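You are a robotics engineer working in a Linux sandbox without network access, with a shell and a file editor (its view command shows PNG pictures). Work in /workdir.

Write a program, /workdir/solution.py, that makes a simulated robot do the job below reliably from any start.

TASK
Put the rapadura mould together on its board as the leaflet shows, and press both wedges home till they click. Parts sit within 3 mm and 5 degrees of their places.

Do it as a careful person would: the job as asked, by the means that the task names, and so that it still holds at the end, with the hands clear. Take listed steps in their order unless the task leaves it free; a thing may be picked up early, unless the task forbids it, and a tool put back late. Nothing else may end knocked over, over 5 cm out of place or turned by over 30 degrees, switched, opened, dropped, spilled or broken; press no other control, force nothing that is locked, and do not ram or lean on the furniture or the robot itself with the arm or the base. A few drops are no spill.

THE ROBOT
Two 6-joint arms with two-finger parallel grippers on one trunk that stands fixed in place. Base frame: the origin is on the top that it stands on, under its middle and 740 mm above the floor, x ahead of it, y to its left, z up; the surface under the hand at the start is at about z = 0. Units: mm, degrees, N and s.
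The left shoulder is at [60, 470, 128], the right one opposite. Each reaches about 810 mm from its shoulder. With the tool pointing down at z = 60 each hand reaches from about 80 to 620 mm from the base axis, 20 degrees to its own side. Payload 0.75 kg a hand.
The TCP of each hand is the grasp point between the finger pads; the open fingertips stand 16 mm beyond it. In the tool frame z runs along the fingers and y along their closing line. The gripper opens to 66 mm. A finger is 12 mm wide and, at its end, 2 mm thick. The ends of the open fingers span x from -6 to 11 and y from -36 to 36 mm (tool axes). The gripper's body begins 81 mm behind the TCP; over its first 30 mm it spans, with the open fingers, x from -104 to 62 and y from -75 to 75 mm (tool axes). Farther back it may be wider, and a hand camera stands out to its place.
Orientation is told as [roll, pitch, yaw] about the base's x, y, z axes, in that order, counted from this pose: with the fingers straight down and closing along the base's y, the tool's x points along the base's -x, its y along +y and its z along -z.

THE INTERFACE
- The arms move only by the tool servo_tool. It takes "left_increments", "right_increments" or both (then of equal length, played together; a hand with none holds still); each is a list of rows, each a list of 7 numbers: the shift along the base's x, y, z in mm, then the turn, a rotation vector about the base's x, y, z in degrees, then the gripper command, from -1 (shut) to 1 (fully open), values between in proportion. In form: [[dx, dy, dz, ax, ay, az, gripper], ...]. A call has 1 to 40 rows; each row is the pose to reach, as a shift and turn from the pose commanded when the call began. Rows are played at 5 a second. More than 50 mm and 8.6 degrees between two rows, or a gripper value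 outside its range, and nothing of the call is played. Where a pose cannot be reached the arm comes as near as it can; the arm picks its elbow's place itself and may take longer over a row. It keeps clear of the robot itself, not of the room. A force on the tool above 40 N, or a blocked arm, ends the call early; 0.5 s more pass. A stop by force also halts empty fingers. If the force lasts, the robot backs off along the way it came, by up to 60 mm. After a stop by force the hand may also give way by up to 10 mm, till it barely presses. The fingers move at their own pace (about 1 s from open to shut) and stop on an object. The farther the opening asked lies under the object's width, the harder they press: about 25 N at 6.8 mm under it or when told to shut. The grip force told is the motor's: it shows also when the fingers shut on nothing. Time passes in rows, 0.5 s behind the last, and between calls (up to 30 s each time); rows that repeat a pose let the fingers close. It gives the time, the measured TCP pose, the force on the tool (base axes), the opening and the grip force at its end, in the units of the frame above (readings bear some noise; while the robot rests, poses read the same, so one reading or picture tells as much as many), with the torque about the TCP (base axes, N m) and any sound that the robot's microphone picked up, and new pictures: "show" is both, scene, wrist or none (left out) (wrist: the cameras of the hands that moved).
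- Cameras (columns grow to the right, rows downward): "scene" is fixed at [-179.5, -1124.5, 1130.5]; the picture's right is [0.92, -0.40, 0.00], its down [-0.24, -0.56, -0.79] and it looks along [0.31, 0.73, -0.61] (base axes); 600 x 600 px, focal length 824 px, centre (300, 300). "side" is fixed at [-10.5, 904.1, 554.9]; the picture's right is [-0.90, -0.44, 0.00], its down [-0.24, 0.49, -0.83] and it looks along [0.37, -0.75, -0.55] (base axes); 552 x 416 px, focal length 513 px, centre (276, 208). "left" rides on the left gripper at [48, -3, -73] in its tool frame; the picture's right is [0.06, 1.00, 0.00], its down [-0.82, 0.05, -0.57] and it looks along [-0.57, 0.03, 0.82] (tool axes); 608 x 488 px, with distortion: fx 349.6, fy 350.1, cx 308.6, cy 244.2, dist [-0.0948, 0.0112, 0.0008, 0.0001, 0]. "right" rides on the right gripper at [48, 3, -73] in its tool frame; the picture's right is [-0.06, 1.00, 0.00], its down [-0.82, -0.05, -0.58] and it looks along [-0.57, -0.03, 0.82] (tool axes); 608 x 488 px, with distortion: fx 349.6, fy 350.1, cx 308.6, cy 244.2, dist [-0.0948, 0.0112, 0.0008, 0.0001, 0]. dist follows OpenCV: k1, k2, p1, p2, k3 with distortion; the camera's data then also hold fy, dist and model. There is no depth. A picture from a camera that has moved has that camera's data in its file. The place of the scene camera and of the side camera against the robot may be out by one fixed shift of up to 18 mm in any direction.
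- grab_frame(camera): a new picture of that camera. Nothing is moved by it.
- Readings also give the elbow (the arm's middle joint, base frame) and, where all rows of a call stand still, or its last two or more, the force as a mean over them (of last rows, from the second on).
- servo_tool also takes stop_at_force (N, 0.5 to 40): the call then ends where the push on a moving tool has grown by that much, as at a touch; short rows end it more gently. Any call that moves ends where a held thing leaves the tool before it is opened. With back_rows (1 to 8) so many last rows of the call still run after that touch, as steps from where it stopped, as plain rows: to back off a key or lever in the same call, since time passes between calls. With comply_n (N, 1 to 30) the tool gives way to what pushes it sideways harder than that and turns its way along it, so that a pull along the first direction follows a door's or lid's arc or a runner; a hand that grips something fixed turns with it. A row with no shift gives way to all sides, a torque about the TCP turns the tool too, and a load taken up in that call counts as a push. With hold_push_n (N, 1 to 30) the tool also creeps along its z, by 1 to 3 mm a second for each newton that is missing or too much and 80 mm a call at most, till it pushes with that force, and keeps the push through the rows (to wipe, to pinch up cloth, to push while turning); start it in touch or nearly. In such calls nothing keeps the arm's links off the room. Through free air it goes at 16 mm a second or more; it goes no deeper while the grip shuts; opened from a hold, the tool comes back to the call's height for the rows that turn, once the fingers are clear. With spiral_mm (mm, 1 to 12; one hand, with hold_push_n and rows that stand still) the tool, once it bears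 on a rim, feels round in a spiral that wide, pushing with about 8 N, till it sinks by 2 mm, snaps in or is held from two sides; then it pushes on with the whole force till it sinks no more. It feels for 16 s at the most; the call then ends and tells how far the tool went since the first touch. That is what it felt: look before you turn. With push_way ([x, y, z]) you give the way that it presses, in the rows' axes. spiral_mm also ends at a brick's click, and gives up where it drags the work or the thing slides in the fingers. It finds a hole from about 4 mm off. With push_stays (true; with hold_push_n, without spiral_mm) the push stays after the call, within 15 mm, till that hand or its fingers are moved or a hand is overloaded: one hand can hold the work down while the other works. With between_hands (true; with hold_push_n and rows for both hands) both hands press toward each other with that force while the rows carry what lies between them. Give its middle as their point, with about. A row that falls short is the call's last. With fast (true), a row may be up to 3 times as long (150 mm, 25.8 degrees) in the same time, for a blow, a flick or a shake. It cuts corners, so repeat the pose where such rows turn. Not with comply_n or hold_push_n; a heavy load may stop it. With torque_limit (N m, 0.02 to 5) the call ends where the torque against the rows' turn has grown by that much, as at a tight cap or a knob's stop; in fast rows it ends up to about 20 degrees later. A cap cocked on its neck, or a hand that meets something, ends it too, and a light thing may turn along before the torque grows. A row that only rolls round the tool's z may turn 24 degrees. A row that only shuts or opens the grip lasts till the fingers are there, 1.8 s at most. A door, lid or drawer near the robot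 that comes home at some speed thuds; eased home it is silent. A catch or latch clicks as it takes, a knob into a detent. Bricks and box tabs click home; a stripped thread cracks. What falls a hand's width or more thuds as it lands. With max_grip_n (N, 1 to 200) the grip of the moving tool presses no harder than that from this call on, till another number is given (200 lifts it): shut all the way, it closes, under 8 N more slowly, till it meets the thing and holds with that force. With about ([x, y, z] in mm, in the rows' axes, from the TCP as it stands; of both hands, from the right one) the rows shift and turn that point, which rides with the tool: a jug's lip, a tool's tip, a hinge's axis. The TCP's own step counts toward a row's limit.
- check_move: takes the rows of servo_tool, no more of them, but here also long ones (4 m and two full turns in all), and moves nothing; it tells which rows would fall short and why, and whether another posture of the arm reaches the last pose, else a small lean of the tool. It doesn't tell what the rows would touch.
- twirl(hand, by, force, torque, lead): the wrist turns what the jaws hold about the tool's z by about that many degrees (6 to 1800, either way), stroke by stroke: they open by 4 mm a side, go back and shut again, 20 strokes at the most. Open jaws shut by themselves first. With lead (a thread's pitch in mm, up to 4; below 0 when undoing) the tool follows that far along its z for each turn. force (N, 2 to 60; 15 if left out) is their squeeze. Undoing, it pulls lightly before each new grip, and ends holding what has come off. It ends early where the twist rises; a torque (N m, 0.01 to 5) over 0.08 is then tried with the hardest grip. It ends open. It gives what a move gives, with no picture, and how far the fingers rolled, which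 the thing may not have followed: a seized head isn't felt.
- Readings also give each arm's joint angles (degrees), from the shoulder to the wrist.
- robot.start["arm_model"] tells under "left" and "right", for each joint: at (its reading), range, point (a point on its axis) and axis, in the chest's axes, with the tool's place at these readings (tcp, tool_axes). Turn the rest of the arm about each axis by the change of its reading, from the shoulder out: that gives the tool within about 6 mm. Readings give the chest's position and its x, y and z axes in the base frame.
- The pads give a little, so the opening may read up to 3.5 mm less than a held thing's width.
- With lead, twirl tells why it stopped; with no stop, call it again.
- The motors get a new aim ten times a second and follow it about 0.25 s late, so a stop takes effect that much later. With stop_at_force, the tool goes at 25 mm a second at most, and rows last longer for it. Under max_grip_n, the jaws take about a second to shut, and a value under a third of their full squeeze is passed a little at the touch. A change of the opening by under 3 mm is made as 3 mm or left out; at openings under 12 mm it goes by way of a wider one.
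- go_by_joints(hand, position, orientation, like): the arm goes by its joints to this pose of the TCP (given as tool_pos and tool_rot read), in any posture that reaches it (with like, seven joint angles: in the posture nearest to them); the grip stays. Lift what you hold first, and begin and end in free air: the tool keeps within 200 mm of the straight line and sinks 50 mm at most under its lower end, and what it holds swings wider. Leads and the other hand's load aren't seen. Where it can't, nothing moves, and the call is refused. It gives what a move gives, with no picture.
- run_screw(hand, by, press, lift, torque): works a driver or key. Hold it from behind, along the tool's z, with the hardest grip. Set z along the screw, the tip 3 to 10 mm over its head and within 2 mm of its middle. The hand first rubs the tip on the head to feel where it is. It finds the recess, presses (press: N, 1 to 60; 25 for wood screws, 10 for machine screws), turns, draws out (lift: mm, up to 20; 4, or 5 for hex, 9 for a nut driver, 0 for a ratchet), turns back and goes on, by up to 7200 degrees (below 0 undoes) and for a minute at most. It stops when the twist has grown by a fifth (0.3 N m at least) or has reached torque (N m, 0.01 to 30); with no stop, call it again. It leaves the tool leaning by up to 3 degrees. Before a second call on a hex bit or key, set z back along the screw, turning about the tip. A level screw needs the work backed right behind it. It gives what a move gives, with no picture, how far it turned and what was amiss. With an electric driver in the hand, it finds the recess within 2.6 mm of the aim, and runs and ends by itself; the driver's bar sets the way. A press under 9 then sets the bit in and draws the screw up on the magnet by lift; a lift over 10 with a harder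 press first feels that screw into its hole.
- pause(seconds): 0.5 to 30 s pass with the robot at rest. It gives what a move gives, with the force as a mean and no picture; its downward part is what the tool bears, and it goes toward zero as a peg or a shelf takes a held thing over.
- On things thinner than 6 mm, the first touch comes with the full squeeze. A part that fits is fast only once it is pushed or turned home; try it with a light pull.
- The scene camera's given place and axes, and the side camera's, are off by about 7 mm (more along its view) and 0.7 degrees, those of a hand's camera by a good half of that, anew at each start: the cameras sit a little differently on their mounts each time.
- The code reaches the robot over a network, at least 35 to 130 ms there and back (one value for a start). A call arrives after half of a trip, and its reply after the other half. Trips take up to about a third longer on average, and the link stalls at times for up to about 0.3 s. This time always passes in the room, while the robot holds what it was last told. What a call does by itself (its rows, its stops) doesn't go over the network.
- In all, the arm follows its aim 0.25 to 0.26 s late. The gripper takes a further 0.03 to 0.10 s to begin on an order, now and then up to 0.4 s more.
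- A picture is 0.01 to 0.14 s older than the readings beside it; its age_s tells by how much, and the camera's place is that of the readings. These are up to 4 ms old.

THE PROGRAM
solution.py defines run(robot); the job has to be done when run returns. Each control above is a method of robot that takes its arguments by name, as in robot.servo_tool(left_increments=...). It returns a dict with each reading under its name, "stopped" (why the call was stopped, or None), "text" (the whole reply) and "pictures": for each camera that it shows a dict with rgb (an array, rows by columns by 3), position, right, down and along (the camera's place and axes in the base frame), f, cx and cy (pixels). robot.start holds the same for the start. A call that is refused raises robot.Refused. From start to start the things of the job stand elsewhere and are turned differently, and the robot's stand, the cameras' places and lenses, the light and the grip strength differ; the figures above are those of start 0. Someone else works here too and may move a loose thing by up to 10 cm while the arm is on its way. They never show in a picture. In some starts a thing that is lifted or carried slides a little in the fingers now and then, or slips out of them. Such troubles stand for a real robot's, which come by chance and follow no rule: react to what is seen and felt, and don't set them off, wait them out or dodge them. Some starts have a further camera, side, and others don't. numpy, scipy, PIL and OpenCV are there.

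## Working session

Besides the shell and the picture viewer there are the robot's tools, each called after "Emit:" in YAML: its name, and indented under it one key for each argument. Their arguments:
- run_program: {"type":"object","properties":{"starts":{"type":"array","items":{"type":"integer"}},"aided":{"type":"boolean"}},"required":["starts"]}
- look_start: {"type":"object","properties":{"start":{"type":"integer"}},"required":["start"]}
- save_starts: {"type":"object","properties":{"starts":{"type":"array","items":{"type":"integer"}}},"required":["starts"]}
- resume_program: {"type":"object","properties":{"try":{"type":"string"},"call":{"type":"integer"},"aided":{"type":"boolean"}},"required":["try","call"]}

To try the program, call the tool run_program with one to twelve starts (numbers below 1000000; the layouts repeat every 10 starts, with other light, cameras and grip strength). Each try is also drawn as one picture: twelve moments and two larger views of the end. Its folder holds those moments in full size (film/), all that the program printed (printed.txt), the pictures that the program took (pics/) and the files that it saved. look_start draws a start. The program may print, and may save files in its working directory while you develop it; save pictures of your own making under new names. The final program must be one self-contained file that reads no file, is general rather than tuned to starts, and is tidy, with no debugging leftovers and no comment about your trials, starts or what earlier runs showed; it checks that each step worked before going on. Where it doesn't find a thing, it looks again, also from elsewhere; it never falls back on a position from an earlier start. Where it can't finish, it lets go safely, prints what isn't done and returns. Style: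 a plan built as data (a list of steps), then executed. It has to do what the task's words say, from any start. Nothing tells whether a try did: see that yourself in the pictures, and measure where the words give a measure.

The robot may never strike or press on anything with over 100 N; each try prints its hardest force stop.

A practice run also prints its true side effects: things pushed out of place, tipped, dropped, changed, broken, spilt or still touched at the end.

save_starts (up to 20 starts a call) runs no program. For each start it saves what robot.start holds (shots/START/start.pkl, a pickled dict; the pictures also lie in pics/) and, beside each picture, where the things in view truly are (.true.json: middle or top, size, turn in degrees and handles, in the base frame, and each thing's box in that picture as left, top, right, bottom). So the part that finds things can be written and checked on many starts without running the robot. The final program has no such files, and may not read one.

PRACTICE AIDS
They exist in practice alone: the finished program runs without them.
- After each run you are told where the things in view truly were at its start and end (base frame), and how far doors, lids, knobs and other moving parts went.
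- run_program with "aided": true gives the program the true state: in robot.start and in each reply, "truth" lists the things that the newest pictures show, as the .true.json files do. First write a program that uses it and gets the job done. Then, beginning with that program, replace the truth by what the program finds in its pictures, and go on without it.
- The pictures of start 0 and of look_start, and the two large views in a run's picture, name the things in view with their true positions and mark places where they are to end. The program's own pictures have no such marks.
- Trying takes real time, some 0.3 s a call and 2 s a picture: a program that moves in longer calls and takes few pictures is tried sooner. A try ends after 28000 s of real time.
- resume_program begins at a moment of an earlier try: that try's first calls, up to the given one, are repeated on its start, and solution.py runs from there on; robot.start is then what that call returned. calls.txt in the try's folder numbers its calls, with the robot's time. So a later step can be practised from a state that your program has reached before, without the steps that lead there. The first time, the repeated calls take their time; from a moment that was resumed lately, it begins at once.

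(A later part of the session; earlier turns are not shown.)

```bash
cd /workdir; ls; wc -l src/*; cat build.sh; cat src/p1_geometry.py src/p2_shapes.py
```

```text
build.sh
dev
pics
runs
shots
solution.py
src
src_ctx3
start0
v
   35 src/logger.py
   91 src/p1_geometry.py
  115 src/p2_shapes.py
  196 src/p2_vision.py
  241 src/p3_arm.py
   56 src/p4_estimate.py
  177 src/p5_scene.py
  105 src/p5b_fallen.py
   47 src/p6_grasp.py
  366 src/p7_job.py
    6 src/stub_est.py
   12 src/x_check.py
   25 src/x_drop.py
   11 src/x_fric.py
   18 src/x_survey.py
 1501 total
#!/bin/bash
cd /workdir; cat src/p1_geometry.py src/p2_shapes.py src/p2_vision.py src/p3_arm.py src/p4_estimate.py src/p5_scene.py src/p5b_fallen.py src/p6_grasp.py src/p7_job.py > solution.py
if [ "$1" = final ]; then python3 dev/strip.py; else cat src/logger.py >> solution.py; fi
python3 -c "import ast;ast.parse(open('/workdir/solution.py').read())" && python3 -m pyflakes solution.py 2>/dev/null; true
"""Puts the rapadura mould together: long slats, cross slats, then the two wedges.

Everything is found with the hand cameras, by fitting the parts' edges to the
pictures. The same fits keep an estimate of how far each arm truly lies from its
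readings. Poses are 4x4 matrices in the base frame; units are mm and degrees.
"""
from dataclasses import dataclass
from functools import cached_property
from itertools import product

import cv2
import numpy as np
from numpy.linalg import inv, norm
from scipy.spatial.distance import cdist
from scipy.spatial.transform import Rotation


class Trouble(Exception):
    """A step did not work."""


# ---------------------------------------------------------------- geometry

def turn(vector):
    return cv2.Rodrigues(np.radians(np.array(vector, float)))[0]


def turn_of(rotation):
    return np.degrees(cv2.Rodrigues(rotation[:3, :3])[0].ravel())


def squared_up(rotation):
    left, _, right = np.linalg.svd(rotation)
    return left @ right


def pose(position=(0, 0, 0), rotation=np.eye(3)):
    matrix = np.eye(4)
    matrix[:3, :3], matrix[:3, 3] = rotation, position
    return matrix


def placed(x=0, y=0, z=0, yaw=0, pitch=0, roll=0):
    return pose((x, y, z), turn((0, 0, yaw)) @ turn((0, pitch, 0)) @ turn((roll, 0, 0)))


def nudge(six):
    return pose(six[:3], turn(six[3:]))


def nudge_of(matrix):
    return np.r_[matrix[:3, 3], turn_of(matrix)]


def shifted(matrix, x=0, y=0, z=0):
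    return pose((x, y, z)) @ matrix


def apply(matrix, points):
    return np.asarray(points) @ matrix[:3, :3].T + matrix[:3, 3]


def yaw_of(matrix):
    return np.degrees(np.arctan2(matrix[1, 0], matrix[0, 0]))


def wrapped(angle, period=360):
    return (angle + period / 2) % period - period / 2


def difference(goal, start):
    """Shift and turn, in base axes, that lead from one pose to another."""
    return np.r_[goal[:3, 3] - start[:3, 3], turn_of(goal[:3, :3] @ start[:3, :3].T)]


def between(start, goal, shift, angle):
    """Poses along the straight way to the goal, at most `shift` and `angle` apart."""
    way = difference(goal, start)
    count = int(np.ceil(max(norm(way[:3]) / shift, norm(way[3:]) / angle, 1e-6)))
    return [pose(start[:3, 3] + way[:3] * share, turn(way[3:] * share) @ start[:3, :3])
            for share in np.arange(1, count + 1) / count]


DOWN = pose(rotation=np.diag([-1.0, 1.0, -1.0]))


def hand(*place, **named):
    """The pose of a tool that points down, turned as `placed` does."""
    return placed(*place, **named) @ DOWN


# ---------------------------------------------------------------- shapes

class Prism:
    """A polygon drawn out along one axis of its frame."""

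    def __init__(self, profile, axis, low, high, frame=np.eye(4)):
        self.profile, self.axis, self.low, self.high = np.array(profile, float), axis, low, high
        self.frame, self.plane = frame, [k for k in range(3) if k != axis]
        ends = np.array([np.insert(self.profile, axis, at, axis=1) for at in (low, high)])
        self.box = ends.min((0, 1)), ends.max((0, 1))
        first, last = apply(frame, ends)
        self.corners = np.concatenate([first, last])
        self.edges = np.concatenate([np.stack(pair, 1) for pair in (
            (first, last), (first, np.roll(first, 1, 0)), (last, np.roll(last, 1, 0)))])

    def moved(self, place):
        return Prism(self.profile, self.axis, self.low, self.high, place @ self.frame)

    def distance(self, points):
        """How far the nearest of the points is from the box around the prism."""
        local = apply(inv(self.frame), points)
        beyond = np.maximum(self.box[0] - local, local - self.box[1])
        return (norm(np.maximum(beyond, 0), axis=1) + np.minimum(beyond.max(1), 0)).min()

    def hides(self, points, eye):
        """Which of the points lie behind the prism, seen from the eye."""
        def cross(a, b):
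            return a[..., 0] * b[..., 1] - a[..., 1] * b[..., 0]

        def nonzero(values):
            return np.where(np.abs(values) < 1e-9, 1e-9, values)

        points, eye = apply(inv(self.frame), points), apply(inv(self.frame), eye)
        rays = eye - points
        ends = (np.array([[self.low], [self.high]]) - points[:, self.axis]) / nonzero(rays[:, self.axis])
        enter = np.maximum(ends.min(0), 0.4 / norm(rays, axis=1))
        leave = np.minimum(ends.max(0), 1)
        sides = np.roll(self.profile, -1, 0) - self.profile
        to_sides, flat = self.profile - points[:, None, self.plane], rays[:, None, self.plane]
        slant = nonzero(cross(flat, sides))
        depth, share = cross(to_sides, sides) / slant, cross(to_sides, flat) / slant
        hits = (share >= 0) & (share < 1) & (depth > enter[:, None])
        return (leave > enter) & ((hits.sum(1) % 2 == 1) | (hits & (depth < leave[:, None])).any(1))


class Shape:
    """A part. Its origin is on its foot, x runs along it and z points up."""

    def __init__(self, name, colour, prisms):
        self.name, self.colour, self.prisms = name, colour, prisms
        self.finest_gap = 3 if len(prisms) == 1 else 7
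        self.edges = np.concatenate([prism.edges for prism in prisms])
        self.corners = np.concatenate([prism.corners for prism in prisms])
        self.foot = self.corners[self.corners[:, 2] == 0]
        self.low, self.high = self.corners.min(0), self.corners.max(0)
        self.middle, self.size = (self.low + self.high) / 2, self.high - self.low

    def moved(self, place):
        return [prism.moved(place) for prism in self.prisms]


def block(x0, x1, y0, y1, z0, z1):
    return Prism([(x0, z0), (x1, z0), (x1, z1), (x0, z1)], 1, y0, y1)


def slots(middles, top, floor, half_width, chamfer=(0, 0)):
    """The outline of slots in a level edge, from high x to low x."""
    flank = [(half_width + chamfer[0], top), (half_width, top - chamfer[1]), (half_width, floor)]
    flank = flank if chamfer[0] else flank[1:]
    outline = flank + [(-x, z) for x, z in reversed(flank)]
    return [(middle + x, z) for middle in sorted(middles, reverse=True) for x, z in outline]


GROOVES = (66, 0, -66)
NOTCHES = (-105, -35, 35, 105)
BOARD_TOP, GROOVE_FLOOR, LUG_TOP = 30, 25, 56


def board_prisms():
    grooved = [(-110, 0), (110, 0), (110, BOARD_TOP),
               *slots(GROOVES, BOARD_TOP, GROOVE_FLOOR, 6.55, (1.5, 1.5)), (-110, BOARD_TOP)]
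    stop = [(-138, BOARD_TOP), (-112.4, BOARD_TOP), (-112.4, LUG_TOP - 4.7), (-117.1, LUG_TOP), (-138, LUG_TOP)]
    ramp = [(121.8, BOARD_TOP), (150, BOARD_TOP), (150, LUG_TOP), (126.6, LUG_TOP)]
    return [Prism(grooved, 0, -141.1, 141.1),
            block(141.1, 175, -110, 110, 0, BOARD_TOP), block(-175, -141.1, -110, 110, 0, BOARD_TOP),
            Prism(stop, 1, 17, 49), Prism(stop, 1, -49, -17), Prism(ramp, 1, 15, 51), Prism(ramp, 1, -51, -15)]


BOARD = Shape("board", "brown", board_prisms())
LONG = Shape("long slat", "brown", [Prism(
    [(-140, 0), (140, 0), (140, 41), *slots(NOTCHES, 41, 22.5, 6.7, (2, 2.5)), (-140, 41)], 1, -6, 6)])
CROSS = Shape("cross slat", "yellow", [Prism(
    [(-92, 36), (92, 36), (92, 0), *slots(GROOVES, 0, 18.5, 6.7), (-92, 0)], 1, -6, 6)])
WEDGE = Shape("wedge", "red", [Prism([(0, 0), (9, 0), (21.3, 62), (0, 62)], 1, -15, 15)])
HOLDER = Shape("pocket", "brown", [block(-20, 35, -22, 22, -6, 16)])

# The outline of one shut finger in tool axes, as its camera sees it: far flank, tip, near flank, root.
FINGER = np.array([(-26.8, 6.8, -52), (-2, -0.1, 16.6), (8, 0.35, 17.7), (17.8, 23.6, -33.2),
                   (23.2, 70, -40.5), (-26.8, 70, -62)])
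FINGERTIP = 17
PADS = np.array([3, 0, 9])


def finger_outlines(opening):
    return [(FINGER + (0, opening / 2, 0)) * (1, side, 1) for side in (1, -1)]


class Fingers:
    """The sharp outline of both fingers, as a shape to fit."""
    prisms, finest_gap = (), 7

    def __init__(self, opening):
        self.edges = np.concatenate([np.stack([line[:3], line[1:4]], 1) for line in finger_outlines(opening)])
```

```bash
cd /workdir; cat src/p2_vision.py src/p3_arm.py
```

```text
# ---------------------------------------------------------------- pictures

def camera_pose(picture):
    axes = np.transpose([picture[key] for key in ("right", "down", "along")])
    return pose(picture["position"], squared_up(axes))


class View:
    """One picture of a hand camera. Points and poses are in the camera's axes."""

    def __init__(self, picture):
        self.rgb = cv2.GaussianBlur(picture["rgb"].astype(np.float32), (0, 0), 0.7)
        self.size = np.array(self.rgb.shape[1::-1])
        self.focal = np.array([picture["f"], picture.get("fy", picture["f"])])
        self.centre = np.array([picture["cx"], picture["cy"]]) - 0.5
        self.distortion = picture.get("dist", np.zeros(5))
        self.clear = np.pad(np.ones(self.size[::-1] - 8, np.uint8), 4)

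    def project(self, points):
        x, y = (np.clip(points[..., k] / np.maximum(points[..., 2], 1e-3), -1.6, 1.6) for k in (0, 1))
        k1, k2, p1, p2, k3 = self.distortion
        r = x * x + y * y
        gain = 1 + r * (k1 + r * (k2 + r * k3))
        bent = (x * gain + 2 * p1 * x * y + p2 * (r + 2 * x * x), y * gain + 2 * p2 * x * y + p1 * (r + 2 * y * y))
        return np.stack(bent, -1) * self.focal + self.centre

    def cover(self, outline, margin):
        """Leaves out of sight what lies within the outline, or `margin` pixels from it."""
        dense = np.concatenate(np.linspace(outline, np.roll(outline, -1, 0), 12, axis=1))
        pixels = [self.project(dense).round().astype(np.int32)]
        cv2.fillPoly(self.clear, pixels, 0)
        cv2.polylines(self.clear, pixels, True, 0, 2 * margin)

    def sees(self, points):
        column, row = np.moveaxis(np.clip(self.project(points).round().astype(int), 0, self.size - 1), -1, 0)
        return (self.clear[row, column] > 0) & (points[..., 2] > 15)

    @staticmethod
    def sample(image, pixels):
        return cv2.remap(image, pixels.astype(np.float32), None, cv2.INTER_LINEAR, borderMode=cv2.BORDER_REPLICATE)

    @cached_property
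    def colours(self):
        """For each part colour, how much every pixel looks like it (-1 to 1), judged against the table."""
        tone = np.log(cv2.GaussianBlur(self.rgb, (0, 0), 0.8) + 8)
        hues = tone[..., :2] - tone[..., 1:]
        bright = hues[(self.clear > 0) & (tone[..., 1] > np.log(80))]
        table = np.array([0.1, 0.18])
        for radius in (0.13, 0.1, 0.07):
            near = bright[norm(bright - table, axis=1) < radius]
            table = np.median(near, axis=0) if len(near) > 3000 else table
        red, yellow = np.moveaxis(hues - table, -1, 0)
        like_table = (norm(hues - table, axis=2) < 0.07) & (self.clear > 0) & (tone[..., 1] > np.log(60))
        light = tone[..., 1] - (np.median(tone[..., 1][like_table]) if like_table.any() else np.log(150))
        stands_out = tone[..., 1] - np.log(cv2.medianBlur(self.rgb[..., 1].astype(np.uint8), 101) + 8.0)
        brown = np.minimum((red - 0.14) / 0.05, (0.52 - red + yellow) / 0.1)
        likeness = {"brown": brown,
                    "light brown": np.minimum(brown, (light + yellow + 0.3) / 0.15),
                    "yellow": np.minimum((stands_out - 0.16) / 0.06, (yellow - red - 0.025) / 0.02),
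                    "light yellow": np.minimum((light + 2 * (yellow - red) - 0.25) / 0.1, (yellow + 0.04) / 0.03),
                    "red": (red - yellow - 0.48) / 0.1}
        return {name: np.clip(values, -1, 1).astype(np.float32) for name, values in likeness.items()}

    def edge_points(self, shape, place, blockers):
        """Points on the shape's visible edges, closer together on short ones, and the edges' directions."""
        starts, spans = shape.edges[:, 0], shape.edges[:, 1] - shape.edges[:, 0]
        counts = np.ceil(norm(spans, axis=1)).astype(int)
        edge = np.repeat(np.arange(len(counts)), counts)
        index = np.concatenate([np.arange(count) + 0.5 for count in counts])
        steps = spans[edge] / counts[edge, None]
        points = starts[edge] + steps * index[:, None]
        pitch = norm(self.project(apply(place, points + steps)) - self.project(apply(place, points)), axis=1)
        off_corners = np.minimum(index, counts[edge] - index) * pitch > 3
        chosen = np.flatnonzero(self.sees(apply(place, points)) & off_corners)
        gap = np.clip(counts[edge] * pitch / 10, shape.finest_gap, 7)
        chosen = chosen[np.diff(np.floor(np.cumsum((pitch / gap)[chosen])), prepend=-1) > 0]
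        for prism in shape.prisms:
            chosen = chosen[~prism.hides(points[chosen], inv(place)[:3, 3])]
        for prism in blockers:
            chosen = chosen[~prism.hides(apply(place, points[chosen]), np.zeros(3))]
        return points[chosen], steps[chosen]

    def steps_across(self, pixels, normals, reach):
        """Offsets and clearness (0 to 1) of the colour steps along each normal."""
        offsets = np.arange(-reach - 2, reach + 2.1, 0.5)
        lines = pixels[:, None] + offsets[:, None] * normals[:, None]
        tangents = normals[:, None, ::-1] * (-1, 1)
        profile = np.mean([self.sample(self.rgb, lines + side * tangents) for side in (-3, -1.5, 0, 1.5, 3)], 0)
        slope = norm(profile[:, 3:] - profile[:, :-3], axis=2) / 1.5
        contrast = (slope / (norm(profile[:, 3:] + profile[:, :-3], axis=2) / 2 + 30))[:, 1:-1]
        before, peak, after = slope[:, :-2], slope[:, 1:-1], slope[:, 2:]
        found = offsets[1:-4] + 0.75 + 0.25 * (before - after) / np.minimum(before - 2 * peak + after, -1e-9)
        clearness = np.where((peak > before) & (peak >= after), contrast ** 2 / (contrast ** 2 + 0.035 ** 2), 0)
        best = np.argsort(-clearness, axis=1)[:, :3 + reach // 4]
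        return np.take_along_axis(found, best, 1), np.take_along_axis(clearness, best, 1)


@dataclass
class Fit:
    """A shape laid over a picture: the nudge to the guess, and how well how many edge points are met."""
    change: np.ndarray
    spread: np.ndarray
    prior: np.ndarray
    score: float = 0.0
    count: int = 0

    @property
    def support(self):
        return self.count * (self.score - 0.4)


SCATTER = np.vstack([np.zeros(6), np.random.default_rng(0).normal(size=(47, 6))])
# Rounds of a fit: number of starts, their scatter, and the first and last tolerance in pixels.
FIT_ROUNDS = ((48, 1.0, 7, 2), (24, 0.6, 5, 1.5), (1, 0, 2, 1.2), (1, 0, 1.5, 0.9))


def edge_model(view, shape, guess, change, blockers):
    """The pixels of the shape's edge points, their normals, and how far a further change moves them along these."""
    points, directions = view.edge_points(shape, guess @ nudge(change), blockers)

    def pixels_at(six, where=points):
        return view.project(apply(guess @ nudge(six), where))

    pixels = pixels_at(change)
    normals = (pixels_at(change, points + 0.1 * directions) - pixels)[:, ::-1] * (-1, 1)
    normals /= norm(normals, axis=1, keepdims=True) + 1e-12
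    slopes = [((pixels_at(change + 0.01 * unit) - pixels) * normals).sum(1) / 0.01 for unit in np.eye(6)]
    return view, pixels, normals, np.transpose(slopes)


def fit_shape(shape, spread, *sights):
    """Fits the shape's edges to one or more pictures.

    A sight is a view, the guessed pose in its axes and the prisms that may block it.
    `spread` is the covariance of a nudge to the guess.
    """
    firmness, root = inv(spread), np.linalg.cholesky(spread)
    change = np.zeros(6)
    for starts, scatter, coarse, fine in FIT_ROUNDS:
        models = [edge_model(view, shape, guess, change, blockers) for view, guess, blockers in sights]
        slopes = np.vstack([model[3] for model in models])
        if len(slopes) < 8:
            return Fit(np.zeros(6), spread, spread)
        reach = int(min(2.5 * coarse + 2 * scatter * np.percentile(norm(slopes @ root, axis=1), 90), 60))
        offsets, clearness = np.hstack([view.steps_across(pixels, normals, reach)
                                        for view, pixels, normals, _ in models if len(pixels)])
        trials = scatter * SCATTER[:starts] @ root.T
        for tolerance in np.geomspace(coarse, fine, 8):
            misses = offsets - (trials @ slopes.T)[:, :, None]
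            weights = clearness * np.exp(-0.5 * (misses / tolerance) ** 2)
            aims = offsets[np.arange(len(slopes)), weights.argmax(2)]
            weights = weights.max(2)
            weighted = weights[:, None] * slopes.T / (2 * tolerance) ** 2
            information = weighted @ slopes + firmness
            trials = np.linalg.solve(information, weighted @ aims[..., None] - (firmness @ change)[:, None])[..., 0]
        changes = change + trials
        best = np.argmax(weights.sum(1) / 4 - (changes @ firmness * changes).sum(1) / 2)
        change = changes[best]
    return Fit(change, inv(information[best]), spread, weights[best].mean(), len(slopes))


def leeway(sigmas, pivot=(0, 0, 0)):
    """The covariance of a nudge whose turns go about the pivot."""
    lever = np.eye(6)
    lever[:3, 3:] = np.radians(np.cross(pivot, np.eye(3)).T)
    return lever @ np.diag(np.square(sigmas)) @ lever.T


def colour_matches(view, camera, colour, footprint, heights, region, yaws, most):
    """Places (x, y, yaw) in the region where a body of that colour and footprint may stand."""
    pitch = np.clip(min(footprint) / 8, 2.5, 5)
    x, y = np.meshgrid(np.arange(*region[:2], pitch), np.arange(*region[2:], pitch))
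    layers = [apply(inv(camera), np.dstack([x, y, np.full_like(x, z)])) for z in heights]
    filled = np.min([view.sample(view.colours[colour], view.project(layer)) * view.sees(layer) for layer in layers], 0)

    def outside(dx, dy, yaw, size):
        along, across = turn((0, 0, -yaw))[:2, :2] @ np.stack([dx.ravel(), dy.ravel()])
        return np.maximum(np.abs(along) - size[0] / 2, np.abs(across) - size[1] / 2).reshape(dx.shape)

    half = int((norm(footprint) / 2 + 10) / pitch)
    span = np.arange(-half, half + 1) * pitch
    scores = []
    for yaw in yaws:
        distance = outside(*np.meshgrid(span, span), yaw, footprint)
        body, halo = (distance < 0) & (distance > -40), (distance > 1) & (distance < 4 * pitch)
        kernel = (body / body.sum() - 0.5 * halo / halo.sum()).astype(np.float32)
        scores.append(cv2.filter2D(filled, -1, kernel, borderType=cv2.BORDER_CONSTANT))
    score, best_yaw = np.max(scores, 0), np.asarray(yaws)[np.argmax(scores, 0)]
    matches = []
    while len(matches) < most and score.max() > 0.55:
        at = np.unravel_index(score.argmax(), score.shape)
        matches.append((x[at], y[at], best_yaw[at]))
        score[outside(x - x[at], y - y[at], best_yaw[at], np.multiply(footprint, (1.6, 1))) < 10] = 0
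    return matches


# ---------------------------------------------------------------- arms

class Chain:
    """Kinematics of one arm."""
    JOINTS = [0, 1, 3, 4, 5, 6]

    def __init__(self, model, chest):
        self.zero, self.limits, points, axes = (
            np.array(model[key], float)[self.JOINTS] for key in ("at", "range", "point", "axis"))
        self.points = points + chest
        self.axes = axes / norm(axes, axis=1, keepdims=True)
        self.tool = pose(np.add(model["tcp"], chest), squared_up(np.transpose(model["tool_axes"])))
        shoulder, elbow, wrist = self.points[[1, 2, 4]]
        self.wrist, self.span = apply(inv(self.tool), wrist), norm(elbow - shoulder) + norm(wrist - elbow)

    def forward(self, joints):
        """The tool's pose, and its change per degree of each joint."""
        link, axes, points = np.eye(4), [], []
        for axis, point, angle in zip(self.axes, self.points, joints - self.zero):
            axes.append(link[:3, :3] @ axis)
            points.append(apply(link, point))
            rotation = turn(axis * angle)
            link = link @ pose(point - rotation @ point, rotation)
        tool = link @ self.tool
        levers = np.radians(np.cross(axes, tool[:3, 3] - points))
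        return tool, np.vstack([levers.T, np.transpose(axes)])

    def solve(self, goal, joints):
        """Joint angles near the given ones that reach the goal, or None."""
        if norm(apply(goal, self.wrist) - self.points[1]) > self.span:
            return None
        joints = np.array(joints, float)
        for _ in range(40):
            tool, slopes = self.forward(joints)
            miss = difference(goal, tool)
            if norm(miss) < 0.005:
                return joints
            step = np.linalg.solve(slopes.T @ slopes + 1e-4 * np.eye(6), slopes.T @ miss)
            joints += step * min(1, 15 / np.abs(step).max())
        return None


class Friction:
    """Learns how far each joint trails its command: a sag, and a band to either side of it."""

    def __init__(self):
        self.state = np.array([[0, 0.13], [0, 0.98], [-0.28, 0.37], [0, 0.15], [-0.15, 0.28], [0, 0.14]])
        self.spread = np.array([np.diag([0.25, 0.15 * band]) ** 2 for band in self.state[:, 1]])

    @staticmethod
    def terms(sense, reach):
        return np.column_stack([np.ones(6), sense * [1, 0.36 + 0.0016 * reach, 1, 1, 1, 1]])

    def lead(self, sense, reach):
        """How far the command has to lie ahead for joints that move in the given senses."""
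        shoulder_sag = np.array([0, 0.96 - 0.0045 * reach, 0, 0, 0, 0])
        return shoulder_sag + (self.terms(sense, reach) * self.state).sum(1)

    def learn(self, lag, sense, reach, travel):
        surprise = np.clip(lag - self.lead(sense, reach), -1, 1)
        drift = 0.03 + 0.005 * min(travel, 50)
        for joint, terms in enumerate(self.terms(sense, reach)):
            spread = self.spread[joint]
            spread += np.diag([drift, 0.1 * drift]) ** 2
            if sense[joint]:
                gain = spread @ terms / (terms @ spread @ terms + 0.18 ** 2)
                self.state[joint] += gain * surprise[joint]
                spread -= np.outer(gain, terms @ spread)


class Arm:
    """Moves one hand through true poses, making up for joint friction and reading errors."""
    FULL_OPENING = 66.0
    MOST_WAIST, LEAST_ELBOW = 75.5, 22

    def __init__(self, robot, side, estimate):
        self.robot, self.side, self.estimate = robot, side, estimate
        self.chain = Chain(robot.start["arm_model"][side], np.array(robot.start["chest position"]))
        self.limits = self.chain.limits + (3, -3)
        self.limits[0, 1], self.limits[2, 0] = self.MOST_WAIST, self.LEAST_ELBOW
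        self.friction = Friction()
        self.note(robot.start)
        self.aim = self.resting_aim()
        self.mount = inv(self.reading) @ camera_pose(robot.start["pictures"][side])
        self.grip_command = 1.0
        self.view = None
        self.held = self.hold = self.last_seating = self.lost = None

    def note(self, reply):
        self.reply = reply
        roll, pitch, yaw = reply[self.side + "_tool_rot"]
        self.reading = hand(*reply[self.side + "_tool_pos"], yaw, pitch, roll)
        rounded = np.array(reply[self.side + "_joint angles"])[Chain.JOINTS]
        exact = self.chain.solve(self.reading, rounded)
        self.joints = rounded if exact is None else exact
        self.opening = reply[self.side + "_opening"]
        self.force = np.array(reply[self.side + "_wrist_force"])

    @property
    def tool(self):
        return self.estimate.tool(self)

    @property
    def camera(self):
        return self.estimate.camera(self)

    def joints_for(self, goal, near=None, margin=0):
        """Readings at which the tool truly is at the goal, or None where it is out of reach."""
        offsets = self.estimate.joint_offsets(self)
        joints = self.chain.solve(goal, (self.joints if near is None else near) + offsets)
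        if joints is None:
            return None
        joints = wrapped(joints - offsets)
        low, high = self.limits.T
        return joints if np.all((joints > low + 6 * margin) & (joints < high - margin)) else None

    def can_use(self, tool, rise):
        joints = self.joints_for(tool, margin=1)
        return joints is not None and self.joints_for(shifted(tool, z=rise), joints, margin=1) is not None

    def effort(self, start, goal):
        """A cost of working at the goal: less for a small turn, and with the camera towards the shoulder."""
        if not self.can_use(goal, 50):
            return np.inf
        outward = goal[:2, 3] - self.chain.points[0, :2]
        swing = abs(wrapped(yaw_of(goal) - yaw_of(start)))
        return 1 + goal[:2, 0] @ outward / norm(outward) + swing / 200

    def raised(self, tool, height):
        """The pose brought up to that height at least, and drawn in towards the shoulder if need be."""
        inward = (self.chain.points[0] - tool[:3, 3])[:2]
        for pull in range(0, 100, 10):
            high = shifted(tool, *(pull * inward / norm(inward)), max(height - tool[2, 3], 0))
            if self.joints_for(high, margin=0.5) is not None:
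                break
        return high

    def facing(self, point, bearing, distance):
        """A pose in which the camera looks down on the point from that side, past the fingers, or None."""
        ray = turn((0, 0, bearing)) @ turn((0, 32, 0)) @ (0, 0, -1)
        for yaw in (180, 150, 210, 120, 240, 90, 270):
            level = hand(yaw=bearing + yaw)[:3, :3]
            axis = np.cross(level @ turn((0, -14, 0))[:, 2], ray)
            axes = turn(axis * np.degrees(np.arcsin(norm(axis))) / norm(axis)) @ level
            tool = pose(point - distance * ray - axes @ self.mount[:3, 3], axes)
            if self.joints_for(tool, margin=1) is not None:
                return tool
        return None

    def reach_of(self, tool):
        return norm(tool[:2, 3] - self.chain.points[0, :2])

    def resting_aim(self):
        sag = self.friction.lead(np.zeros(6), self.reach_of(self.reading))
        return self.chain.forward(self.joints + sag)[0]

    def follow(self, path, touching=False, **options):
        """Plays the poses of the path, one a row."""
        start = rest = joints = self.joints
        sense, aims = np.zeros(6), [self.aim]
        for goal in path:
            joints = self.joints_for(goal, joints)
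            if joints is None:
                raise Trouble(f"the {self.side} arm cannot reach {goal[:3, 3].round()}")
            gap = joints - rest
            sense = np.where(np.abs(gap) > 0.06, np.sign(gap), np.where(gap * sense >= 0, sense, 0))
            rest = np.where(sense != 0, joints, rest)
            command = rest + self.friction.lead(sense, self.reach_of(goal))
            aims += between(aims[-1], self.chain.forward(command)[0], 48, 8.3)
        for first in range(1, len(aims), 40):
            if self.send(aims[first:first + 40], **options):
                break
        travel = np.abs(self.joints - start)
        self.estimate.age(self, travel)
        if not touching and not self.reply["stopped"]:
            self.friction.learn(command - self.joints, sense, self.reach_of(self.reading), travel.max())
        return self.reply["stopped"]

    def send(self, aims, **options):
        rows = [[*difference(aim, self.aim).tolist(), self.grip_command] for aim in aims]
        self.note(self.robot.servo_tool(**{self.side + "_increments": rows}, **options))
        self.aim = self.reading if self.reply["stopped"] else aims[-1]
        if self.reply["stopped"] or self.reply.get("heard"): print('   !!', self.reply["stopped"], self.reply.get("heard"), self.opening, self.tool[:3, 3])  # dev
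        if self.held and self.opening < self.held.size[1] - 5:
            name, self.held, self.lost = self.held.name, None, Part(self.held, self.tool @ self.hold)
            raise Trouble(f"the {name} has slipped out of the fingers")
        return self.reply["stopped"]

    def halfway(self, start, goal):
        """For a wide turn, the middle pose that keeps the wrist within its range."""
        if norm(difference(goal, start)[3:]) < 10:
            return []
        ends = [self.joints_for(end) for end in (start, goal)]
        if any(joints is None for joints in ends) or abs(ends[0][5] - ends[1][5]) < 100:
            return []
        middle = self.chain.forward(np.mean(ends, 0) + self.estimate.joint_offsets(self))[0]
        return [pose((start[:3, 3] + goal[:3, 3]) / 2, middle[:3, :3])]

    def go(self, *goals, step=35, **options):
        """Moves in straight lines through the goals, `step` mm a row."""
        path = [self.tool]
        for goal in goals:
            for stop in (*self.halfway(path[-1], goal), goal):
                path += between(path[-1], stop, step, step / 5)
        return self.follow(path[1:] + path[-1:], **options)

    def move(self, *goals, **options):
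        """Goes through free air, where a stop means trouble."""
        if self.go(*goals, **options):
            raise Trouble(f"the {self.side} arm was stopped: {self.reply['stopped']}")

    def push(self, goal_at, depths):
        """Aims ever deeper behind what the tool touches, till there is a click. True if there was one."""
        for depth in depths:
            stopped = self.go(goal_at(depth), step=4, touching=True)
            print('   push', depth, difference(self.tool, goal_at(0)), self.force)  # dev
            if any(sound in self.reply.get("heard", "") for sound in ("snap", "click")):
                return True
            if stopped:
                break
        return False

    def settle(self, goal, tolerance):
        """Goes to the goal, and corrects till the readings agree with it."""
        for _ in range(4):
            if self.go(goal) or norm(difference(goal, self.tool) * (1, 1, 1, 1.5, 1.5, 1.5)) < tolerance:
                break

    def relax(self):
        """Takes the push off whatever the tool touches."""
        self.send([self.resting_aim()])

    def ask_opening(self, opening):
        """Sets the opening that the fingers take with the next move."""
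        self.grip_command = 2 * float(opening) / self.FULL_OPENING - 1

    def grip(self, opening):
        self.ask_opening(opening)
        self.send([self.aim] * 2)
```

```bash
cd /workdir; cat src/p4_estimate.py src/p5_scene.py src/p5b_fallen.py src/p6_grasp.py
```

```text
# ---------------------------------------------------------------- calibration

class Estimate:
    """A Kalman filter on each arm's joint offsets and camera mount, and on the board's place."""
    FIRST = {"left": 0, "right": 12}

    def __init__(self):
        arm = [1, 1.2, 1.2, 2.5, 2.5, 2.5, 2.5, 2.5, 5, 0.4, 0.4, 0.4]
        self.state = np.zeros(27)
        self.spread = np.diag(np.square(arm + arm + [15, 15, 3]))

    def joint_offsets(self, arm):
        return self.state[self.FIRST[arm.side]:][:6]

    def tool(self, arm):
        return arm.chain.forward(arm.joints + self.joint_offsets(arm))[0]

    def mount(self, arm):
        return arm.mount @ nudge(self.state[self.FIRST[arm.side]:][6:12])

    def camera(self, arm):
        return self.tool(arm) @ self.mount(arm)

    @property
    def board(self):
        x, y, yaw = self.state[24:]
        return placed(x, y, 0, yaw)

    def suppose_board(self, place):
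        self.state[24:] = *place[:2, 3], yaw_of(place)

    def age(self, arm, travel):
        """The offsets change a little with every move."""
        joints = self.FIRST[arm.side] + np.arange(6)
        self.spread[joints, joints] += np.array([0.3, 1, 1, 1, 2, 1]) * (0.001 + 0.002 * travel + 0.0005 * travel.max())

    def fit(self, view, shape, place_now, freedom, blockers=(), learn_above=1.0):
        """Fits a shape whose pose in the camera's axes is expected at place_now().

        `freedom` is the covariance of how far the shape may lie from there for reasons of its own.
        A fit that scores above `learn_above` also corrects the estimate.
        """
        state, guess, slopes = self.state, place_now(), []
        for unit in np.eye(len(state)):
            self.state = state + 0.02 * unit
            slopes.append(nudge_of(inv(guess) @ place_now()) / 0.02)
        self.state = state
        link = self.spread @ np.array(slopes)
        fit = fit_shape(shape, np.transpose(slopes) @ link + freedom, (view, guess, blockers))
        if fit.score > learn_above and fit.count > 40:
            gain = link @ inv(fit.prior)
            self.state = state + gain @ fit.change
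            self.spread = self.spread - gain @ (fit.prior - fit.spread) @ gain.T
        return fit


# ---------------------------------------------------------------- what is where

@dataclass(eq=False)
class Part:
    shape: Shape
    place: np.ndarray

    @property
    def middle(self):
        return apply(self.place, self.shape.middle)

    @property
    def spine(self):
        """Points along the middle of the part."""
        return apply(self.place, self.shape.middle + np.outer(np.linspace(-0.4, 0.4, 15), (self.shape.size[0], 0, 0)))

    @property
    def prisms(self):
        return self.shape.moved(self.place) + (HOLDER.moved(self.place) if self.shape is WEDGE else [])


@dataclass(eq=False)
class Seat:
    """Where a part belongs, in the board's axes.

    On its way down the part dips into the mould at `entry` above that place, and the fit gets tight at `gate`.
    `slack` is how well it has to be lined up, along and across.
    """
    shape: Shape
    place: np.ndarray
    entry: float
    gate: float
    slack: tuple

    @property
    def places(self):
        """A slat fits either way round."""
        return [self.place] if self.shape is WEDGE else [self.place, self.place @ placed(yaw=180)]


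@dataclass
class Search:
    """How one kind of loose part is looked for."""
    heights: tuple
    foot: float
    sigmas: tuple
    yaw_step: int
    mistakes: list
    least_score: float


SEARCHES = {
    LONG: Search((4, 20, 40), 0, (8, 3, 0.3, 0.5, 0.1, 2), 3, [placed(x) for x in range(-70, 71, 23)], 0.55),
    CROSS: Search((36,), 0, (6, 3, 0.3, 0.5, 0.1, 2), 3, [placed(x) for x in range(-60, 61, 15)], 0.6),
    WEDGE: Search((42, 66), 6, (3, 3, 0.5, 1, 1.5, 12), 15,
                  [placed(10, yaw=yaw) @ placed(-10) for yaw in range(0, 360, 45)], 0.61),
}
TABLE = (0, 700, -400, 700)


class Scene:
    """What the hand cameras have found: the board, the parts seated on it and the loose ones."""

    def __init__(self, robot):
        self.robot, self.estimate = robot, Estimate()
        self.arms = {side: Arm(robot, side, self.estimate) for side in ("left", "right")}
        self.board_found = False
        self.mould, self.filled, self.loose = BOARD, [], []
        for arm in self.arms.values():
            self.estimate.fit(View(robot.start["pictures"][arm.side]), Fingers(arm.opening),
                              lambda: inv(self.estimate.mount(arm)), leeway((0.1,) * 3 + (0.02,) * 3), learn_above=0.6)

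    @property
    def board(self):
        return self.estimate.board

    def add(self, seat):
        self.filled.append(seat)
        self.mould = Shape("mould", "brown", self.mould.prisms + seat.shape.moved(seat.place))

    def parts(self, shape):
        return [part for part in self.loose if part.shape is shape]

    def prisms(self, without=None):
        """Everything that stands on the table."""
        loose = [prism for part in self.loose if part is not without for prism in part.prisms]
        return loose + (self.mould.moved(self.board) if self.board_found else [])

    def blockers(self, arm, prisms):
        """The prisms and what the hand holds, in the camera's axes."""
        held = arm.held.moved(arm.tool @ arm.hold) if arm.held else []
        to_camera = inv(arm.camera)
        return [prism.moved(to_camera) for prism in prisms + held]

    def look(self, arm):
        """Takes a picture; measures the held part and the mould in it."""
        arm.view = View(self.robot.grab_frame(camera=arm.side)["pictures"][arm.side])
        for outline in finger_outlines(arm.opening):
            arm.view.cover(apply(inv(self.estimate.mount(arm)), outline), 7)
        if arm.held:
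            self.measure_hold(arm)
        return self.measure_board(arm) if self.board_found else None

    def measure_hold(self, arm):
        """Refines how the part sits in the fingers, and follows it where it has slid."""
        guess, pads = inv(self.estimate.mount(arm)) @ arm.last_seating, apply(inv(arm.last_seating), PADS)
        still, slid = (fit_shape(arm.held, leeway(sigmas, pads), (arm.view, guess, ()))
                       for sigmas in ((0.6, 0.3, 0.6, 0.5, 0.35, 0.4), (1.2, 0.3, 3, 0.5, 3, 0.4)))
        print('      still', round(still.score, 2), still.change, 'slid', round(slid.score, 2), slid.change) if slid.score > still.score + 0.05 or still.score < 0.5 else 0  # dev
        if slid.score > max(still.score + 0.08, 0.45):
            arm.hold = arm.last_seating = arm.last_seating @ nudge(slid.change)
        elif still.score > 0.45:
            arm.hold = arm.last_seating @ nudge(still.change)

    def measure_board(self, arm):
        loose = [prism for part in self.loose for prism in part.prisms]
        return self.estimate.fit(arm.view, self.mould, lambda: inv(arm.camera) @ self.board,
                                 leeway((0.3,) * 3 + (0.06,) * 3), self.blockers(arm, loose), learn_above=0.42)

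    def find_board(self, arm):
        matches = colour_matches(arm.view, arm.camera, "brown", BOARD.size[:2], (5, 28), (100, 650, -150, 450),
                                 range(-120, -59, 2), 1)
        for x, y, yaw in matches:
            self.estimate.suppose_board(placed(x, y, 0, yaw))
            self.board_found = self.measure_board(arm).score > 0.5
        return self.board_found

    def measure(self, arm, shape, guesses, freedom, prisms, learn_above=1.0):
        """Where the last picture shows a part that is about at one of the guesses, and the fit."""
        blockers = self.blockers(arm, prisms)

        def fit_at(guess, learn_above=1.0):
            holder = self.blockers(arm, HOLDER.moved(guess)) if shape is WEDGE and guess[2, 3] < 10 else []
            return self.estimate.fit(arm.view, shape, lambda: inv(arm.camera) @ guess, freedom,
                                     blockers + holder, learn_above)

        best = max(guesses, key=lambda guess: fit_at(guess).support) if len(guesses) > 1 else guesses[0]
        fit = fit_at(best, learn_above)
        return best @ nudge(freedom @ inv(fit.prior) @ fit.change), fit

    def on_board(self, point):
        return np.all(np.abs(apply(inv(self.board), point)[:2]) < BOARD.high[:2] + 8)

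    def spot(self, arm, shape):
        """Notes the loose parts of one kind that the last picture shows whole."""
        search = SEARCHES[shape]
        for x, y, yaw in colour_matches(arm.view, arm.camera, shape.colour, shape.size[:2], search.heights, TABLE,
                                        range(0, 180, search.yaw_step), 8):
            if self.on_board((x, y, 0)):
                continue
            guess = placed(x, y, search.foot, yaw) @ placed(-shape.middle[0])
            place, fit = self.measure(arm, shape, [guess @ mistake for mistake in search.mistakes],
                                      leeway(search.sigmas, shape.middle * (1, 1, 0)), self.mould.moved(self.board))
            part = Part(shape, place)
            known = any(prism.distance(part.spine) < 2 for prism in self.prisms())
            if fit.score > search.least_score and fit.count > 25 and not known:
                self.loose.append(part)

    def confirm(self, arm, part):
        """Measures a loose part again, from near. False where it is not there any more."""
        search = SEARCHES[part.shape]
        freedom = leeway(np.minimum(search.sigmas, 5), part.shape.middle * (1, 1, 0))
        place, fit = self.measure(arm, part.shape, [part.place @ mistake for mistake in [np.eye(4), *search.mistakes]],
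                                  freedom, self.prisms(without=part), learn_above=0.6)
        if fit.score > search.least_score:
            part.place = place
        return fit.score > search.least_score

    def in_seat(self, arm, seat):
        """Where the last picture shows the part that lies in or on the seat, or None."""
        goal = self.board @ seat.place
        pitch = 4 if seat.shape is WEDGE else 1.5
        guesses = [shifted(goal, z=lift) for lift in np.arange(0, seat.entry + 1, 9)]
        place, fit = self.measure(arm, seat.shape, guesses, leeway((1.5, 1, 3, 2.5, pitch, 0.7)), self.prisms())
        return place if fit.score > 0.45 else None


# ---------------------------------------------------------------- fallen parts

def skin(shape):
    """Points spread over the part's faces, slots left aside, and for each the outward normal times its area."""
    outline = cv2.convexHull(shape.prisms[0].profile.astype(np.float32))[:, 0].astype(float)
    corners = Prism(outline, 1, shape.low[1], shape.high[1]).corners
    points, areas = [], []
    for face in ((0, 1, 2, 3), (4, 5, 6, 7), (0, 1, 5, 4), (1, 2, 6, 5), (2, 3, 7, 6), (3, 0, 4, 7)):
        a, b, c, d = corners[list(face)]
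        counts = np.ceil(np.sqrt([norm(b - a), norm(d - a)]) * 0.65)
        area = np.cross(c - a, d - b) / 2 / counts.prod()
        for u, v in product(*((np.arange(count) + 0.5) / count for count in counts)):
            points.append((a + u * (b - a)) * (1 - v) + (d + u * (c - d)) * v - shape.middle)
            areas.append(area * np.sign(area @ points[-1]))
    return np.array(points), np.array(areas)


class Volume:
    """The room above the table around a point: how much each bit of it has a colour in all views."""
    PITCH = 2.5

    def __init__(self, views, colour, centre):
        self.views, self.maps = views, [view.colours[colour].copy() for view in views]
        self.origin = np.array([centre[0] - 220, centre[1] - 220, 0])
        points = self.origin + self.PITCH * np.moveaxis(np.mgrid[:177, :177, :42], 0, -1)
        seen = [apply(inv(view.camera), points.reshape(177, -1, 3)) for view in views]
        self.pixels = [view.project(local).astype(np.float32) for view, local in zip(views, seen)]
        self.visible = np.array([view.sees(local) for view, local in zip(views, seen)])
        self.values = None

    def explain(self, prisms):
        """Takes known things out of the colour maps, and builds the volume from the rest."""
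        for view, colour_map in zip(self.views, self.maps):
            known = np.zeros(colour_map.shape, np.uint8)
            for prism in prisms:
                edges = np.linspace(prism.edges[:, 0], prism.edges[:, 1], 8).reshape(-1, 3)
                outline = cv2.convexHull(view.project(apply(inv(view.camera), edges)).round().astype(np.int32))
                cv2.fillPoly(known, [outline], 1)
            np.minimum(colour_map, 0, out=colour_map, where=cv2.dilate(known, np.ones((5, 5))) > 0)
        votes = [View.sample(colour_map, pixels) for colour_map, pixels in zip(self.maps, self.pixels)]
        mean = (self.visible * votes).sum(0) / np.maximum(self.visible.sum(0), 2.5)
        self.values = np.pad(mean.reshape(177, 177, 42) - 0.3, 1, constant_values=-1)

    def best_places(self, shape, sides, most):
        """Poses in which the shape's upward faces hold the most colour. `sides` is the weight of steep faces."""
        random, (points, areas) = np.random.default_rng(0), skin(shape)
        seeds = self.origin + self.PITCH * (np.argwhere(self.values > 0.3) - 1)
        if len(seeds) < 30:
            return []

        def worth(middles, turns):
            axes = turns.as_matrix()
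            cells = np.rint((points @ axes.transpose(0, 2, 1) + middles[:, None] - self.origin) / self.PITCH) + 1
            cells = np.clip(cells, 0, np.subtract(self.values.shape, 1)).astype(int)
            weights = np.clip(axes[:, 2] @ areas.T + sides * norm(areas, axis=1), 0, norm(areas, axis=1))
            return (self.values[cells[..., 0], cells[..., 1], cells[..., 2]] * weights).sum(1)

        count = 12000
        angles = random.normal(size=(count, 3)) * (180, 8, 15) + 90 * random.integers(4, size=(count, 3)) * (
            0, shape is WEDGE, 1)
        middles, turns = random.choice(seeds, count) - (0, 0, 8), Rotation.from_euler("ZYX", angles, degrees=True)
        worths = worth(middles, turns)
        for size in np.geomspace(1, 0.08, 60):
            keep = np.argsort(-worths)[:max(int(0.9 * len(worths)), 300)]
            middles, turns, worths = middles[keep], turns[keep], worths[keep]
            steps = size * random.normal(size=(len(keep), 6)) * (random.random((len(keep), 6)) < 0.5)
            new_middles = middles + turns.apply(steps[:, :3] * (shape.size / 6 + 5))
            new_turns = turns * Rotation.from_rotvec(steps[:, 3:] * 25 / (shape.size.max() - shape.size + 50))
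            new_worths = worth(new_middles, new_turns)
            better = new_worths > worths
            middles[better], worths[better] = new_middles[better], new_worths[better]
            turns = Rotation.from_quat(np.where(better[:, None], new_turns.as_quat(), turns.as_quat()))
        places = []
        for index in np.argsort(-worths)[:np.count_nonzero(worths > 100)]:
            place = pose(middles[index], turns[index].as_matrix()) @ pose(-shape.middle)
            corners = apply(place, shape.corners)
            if all(cdist(corners, apply(other, shape.corners)).min(1).mean() > 7 for other in places):
                places.append(place)
        return places[:most]


def lookalikes(shape):
    """Turns of a part about its middle that hardly change its outline."""
    turns = product((0, 180), (0, 90, 180, 270) if shape is WEDGE else (0,))
    return [pose(shape.middle) @ placed(yaw=yaw, roll=roll) @ pose(-shape.middle) for roll, yaw in turns]


def fit_anyhow(views, shape, guesses, prisms):
    """The pose near one of the guesses, or a turn of it that looks alike, in which the edges fit all views best."""
    to_cameras = [inv(view.camera) for view in views]
    blockers = [[prism.moved(to_camera) for prism in prisms] for to_camera in to_cameras]

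    def fitted(guess):
        sigmas = (4, 3, 3, 8, 8, 15) if shape is WEDGE else (12, 3, 4, 10, 1.5, 1.5)
        fit = fit_shape(shape, leeway(sigmas, shape.middle),
                        *((view, to @ guess, near) for view, to, near in zip(views, to_cameras, blockers)))
        return guess @ nudge(fit.change), fit

    place, _ = max((fitted(guess @ alike) for guess in guesses for alike in lookalikes(shape)),
                   key=lambda pair: pair[1].support)
    shifts = (0,) if shape is WEDGE else (0, -35, 35, -68, 68)
    return max((fitted(place @ placed(shift) @ alike) for shift in shifts for alike in lookalikes(shape)),
               key=lambda pair: pair[1].support)


# ---------------------------------------------------------------- grasps

def finger_points(opening):
    return np.array([(x, side * (opening / 2 + y), FINGERTIP - up) for up in np.arange(0, 70, 4.0) for side in (1, -1)
                     for x in np.linspace(-4 - 0.35 * up, 9 + 0.2 * up, 4) for y in (0, 2 + 0.46 * up)])


# Points on the hand camera and on the gripper's body, in tool axes.
BODY_POINTS = np.array([(x, y, z) for x, z in ((40, -72), (65, -61), (78, -80)) for y in range(-24, 25, 8)]
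                       + [(x, y, -81) for x in np.linspace(-104, 62, 18) for y in np.linspace(-75, 75, 16)])


def clearance(points, prisms):
    return min([points[:, 2].min()] + [prism.distance(points) for prism in prisms])


def crowding(tool, points, prisms, room=8):
    """A cost that grows as points of the hand come near the table or the prisms."""
    return max(room - clearance(apply(tool, points), prisms), 0) ** 2 / 4


@dataclass
class Grasp:
    """A way to take a part: the tool's pose in the part's axes before and after the fingers shut."""
    open_pose: np.ndarray
    shut_pose: np.ndarray
    opening: float
    cost: float


def grasps(shape):
    """All grasps of an upright part across its y, the best first."""
    if shape is WEDGE:
        depth, opening, choices = 22, 46, product((0, 180), (10,), (-25, -15, -32, -40, -46, 0, 15, 25, 32, 40), (0,))
    else:
        offsets = (0, 15, -15, 30, -30) if shape is LONG else (33, -33, 45, -45, 60, -60)
        depth, opening = 22 if shape is LONG else 19, 28
        choices = product((0, 180), offsets, (0, 8, -8, 15, -15, 22, -22, 28, -28), (0, 7, -7, 13, -13))
    found = []
    for flip, offset, lean, roll in choices:
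        pads = placed(offset, 0, shape.high[2] - depth + FINGERTIP - PADS[2], flip, -lean)
        to_tool = DOWN @ pose(-PADS)
        cost = abs(offset) / 10 + (lean / 12) ** 2 + abs(roll)
        found.append(Grasp(pads @ placed(roll=roll) @ to_tool, pads @ to_tool, opening + abs(roll) / 2, cost))
    return sorted(found, key=lambda grasp: grasp.cost)
```

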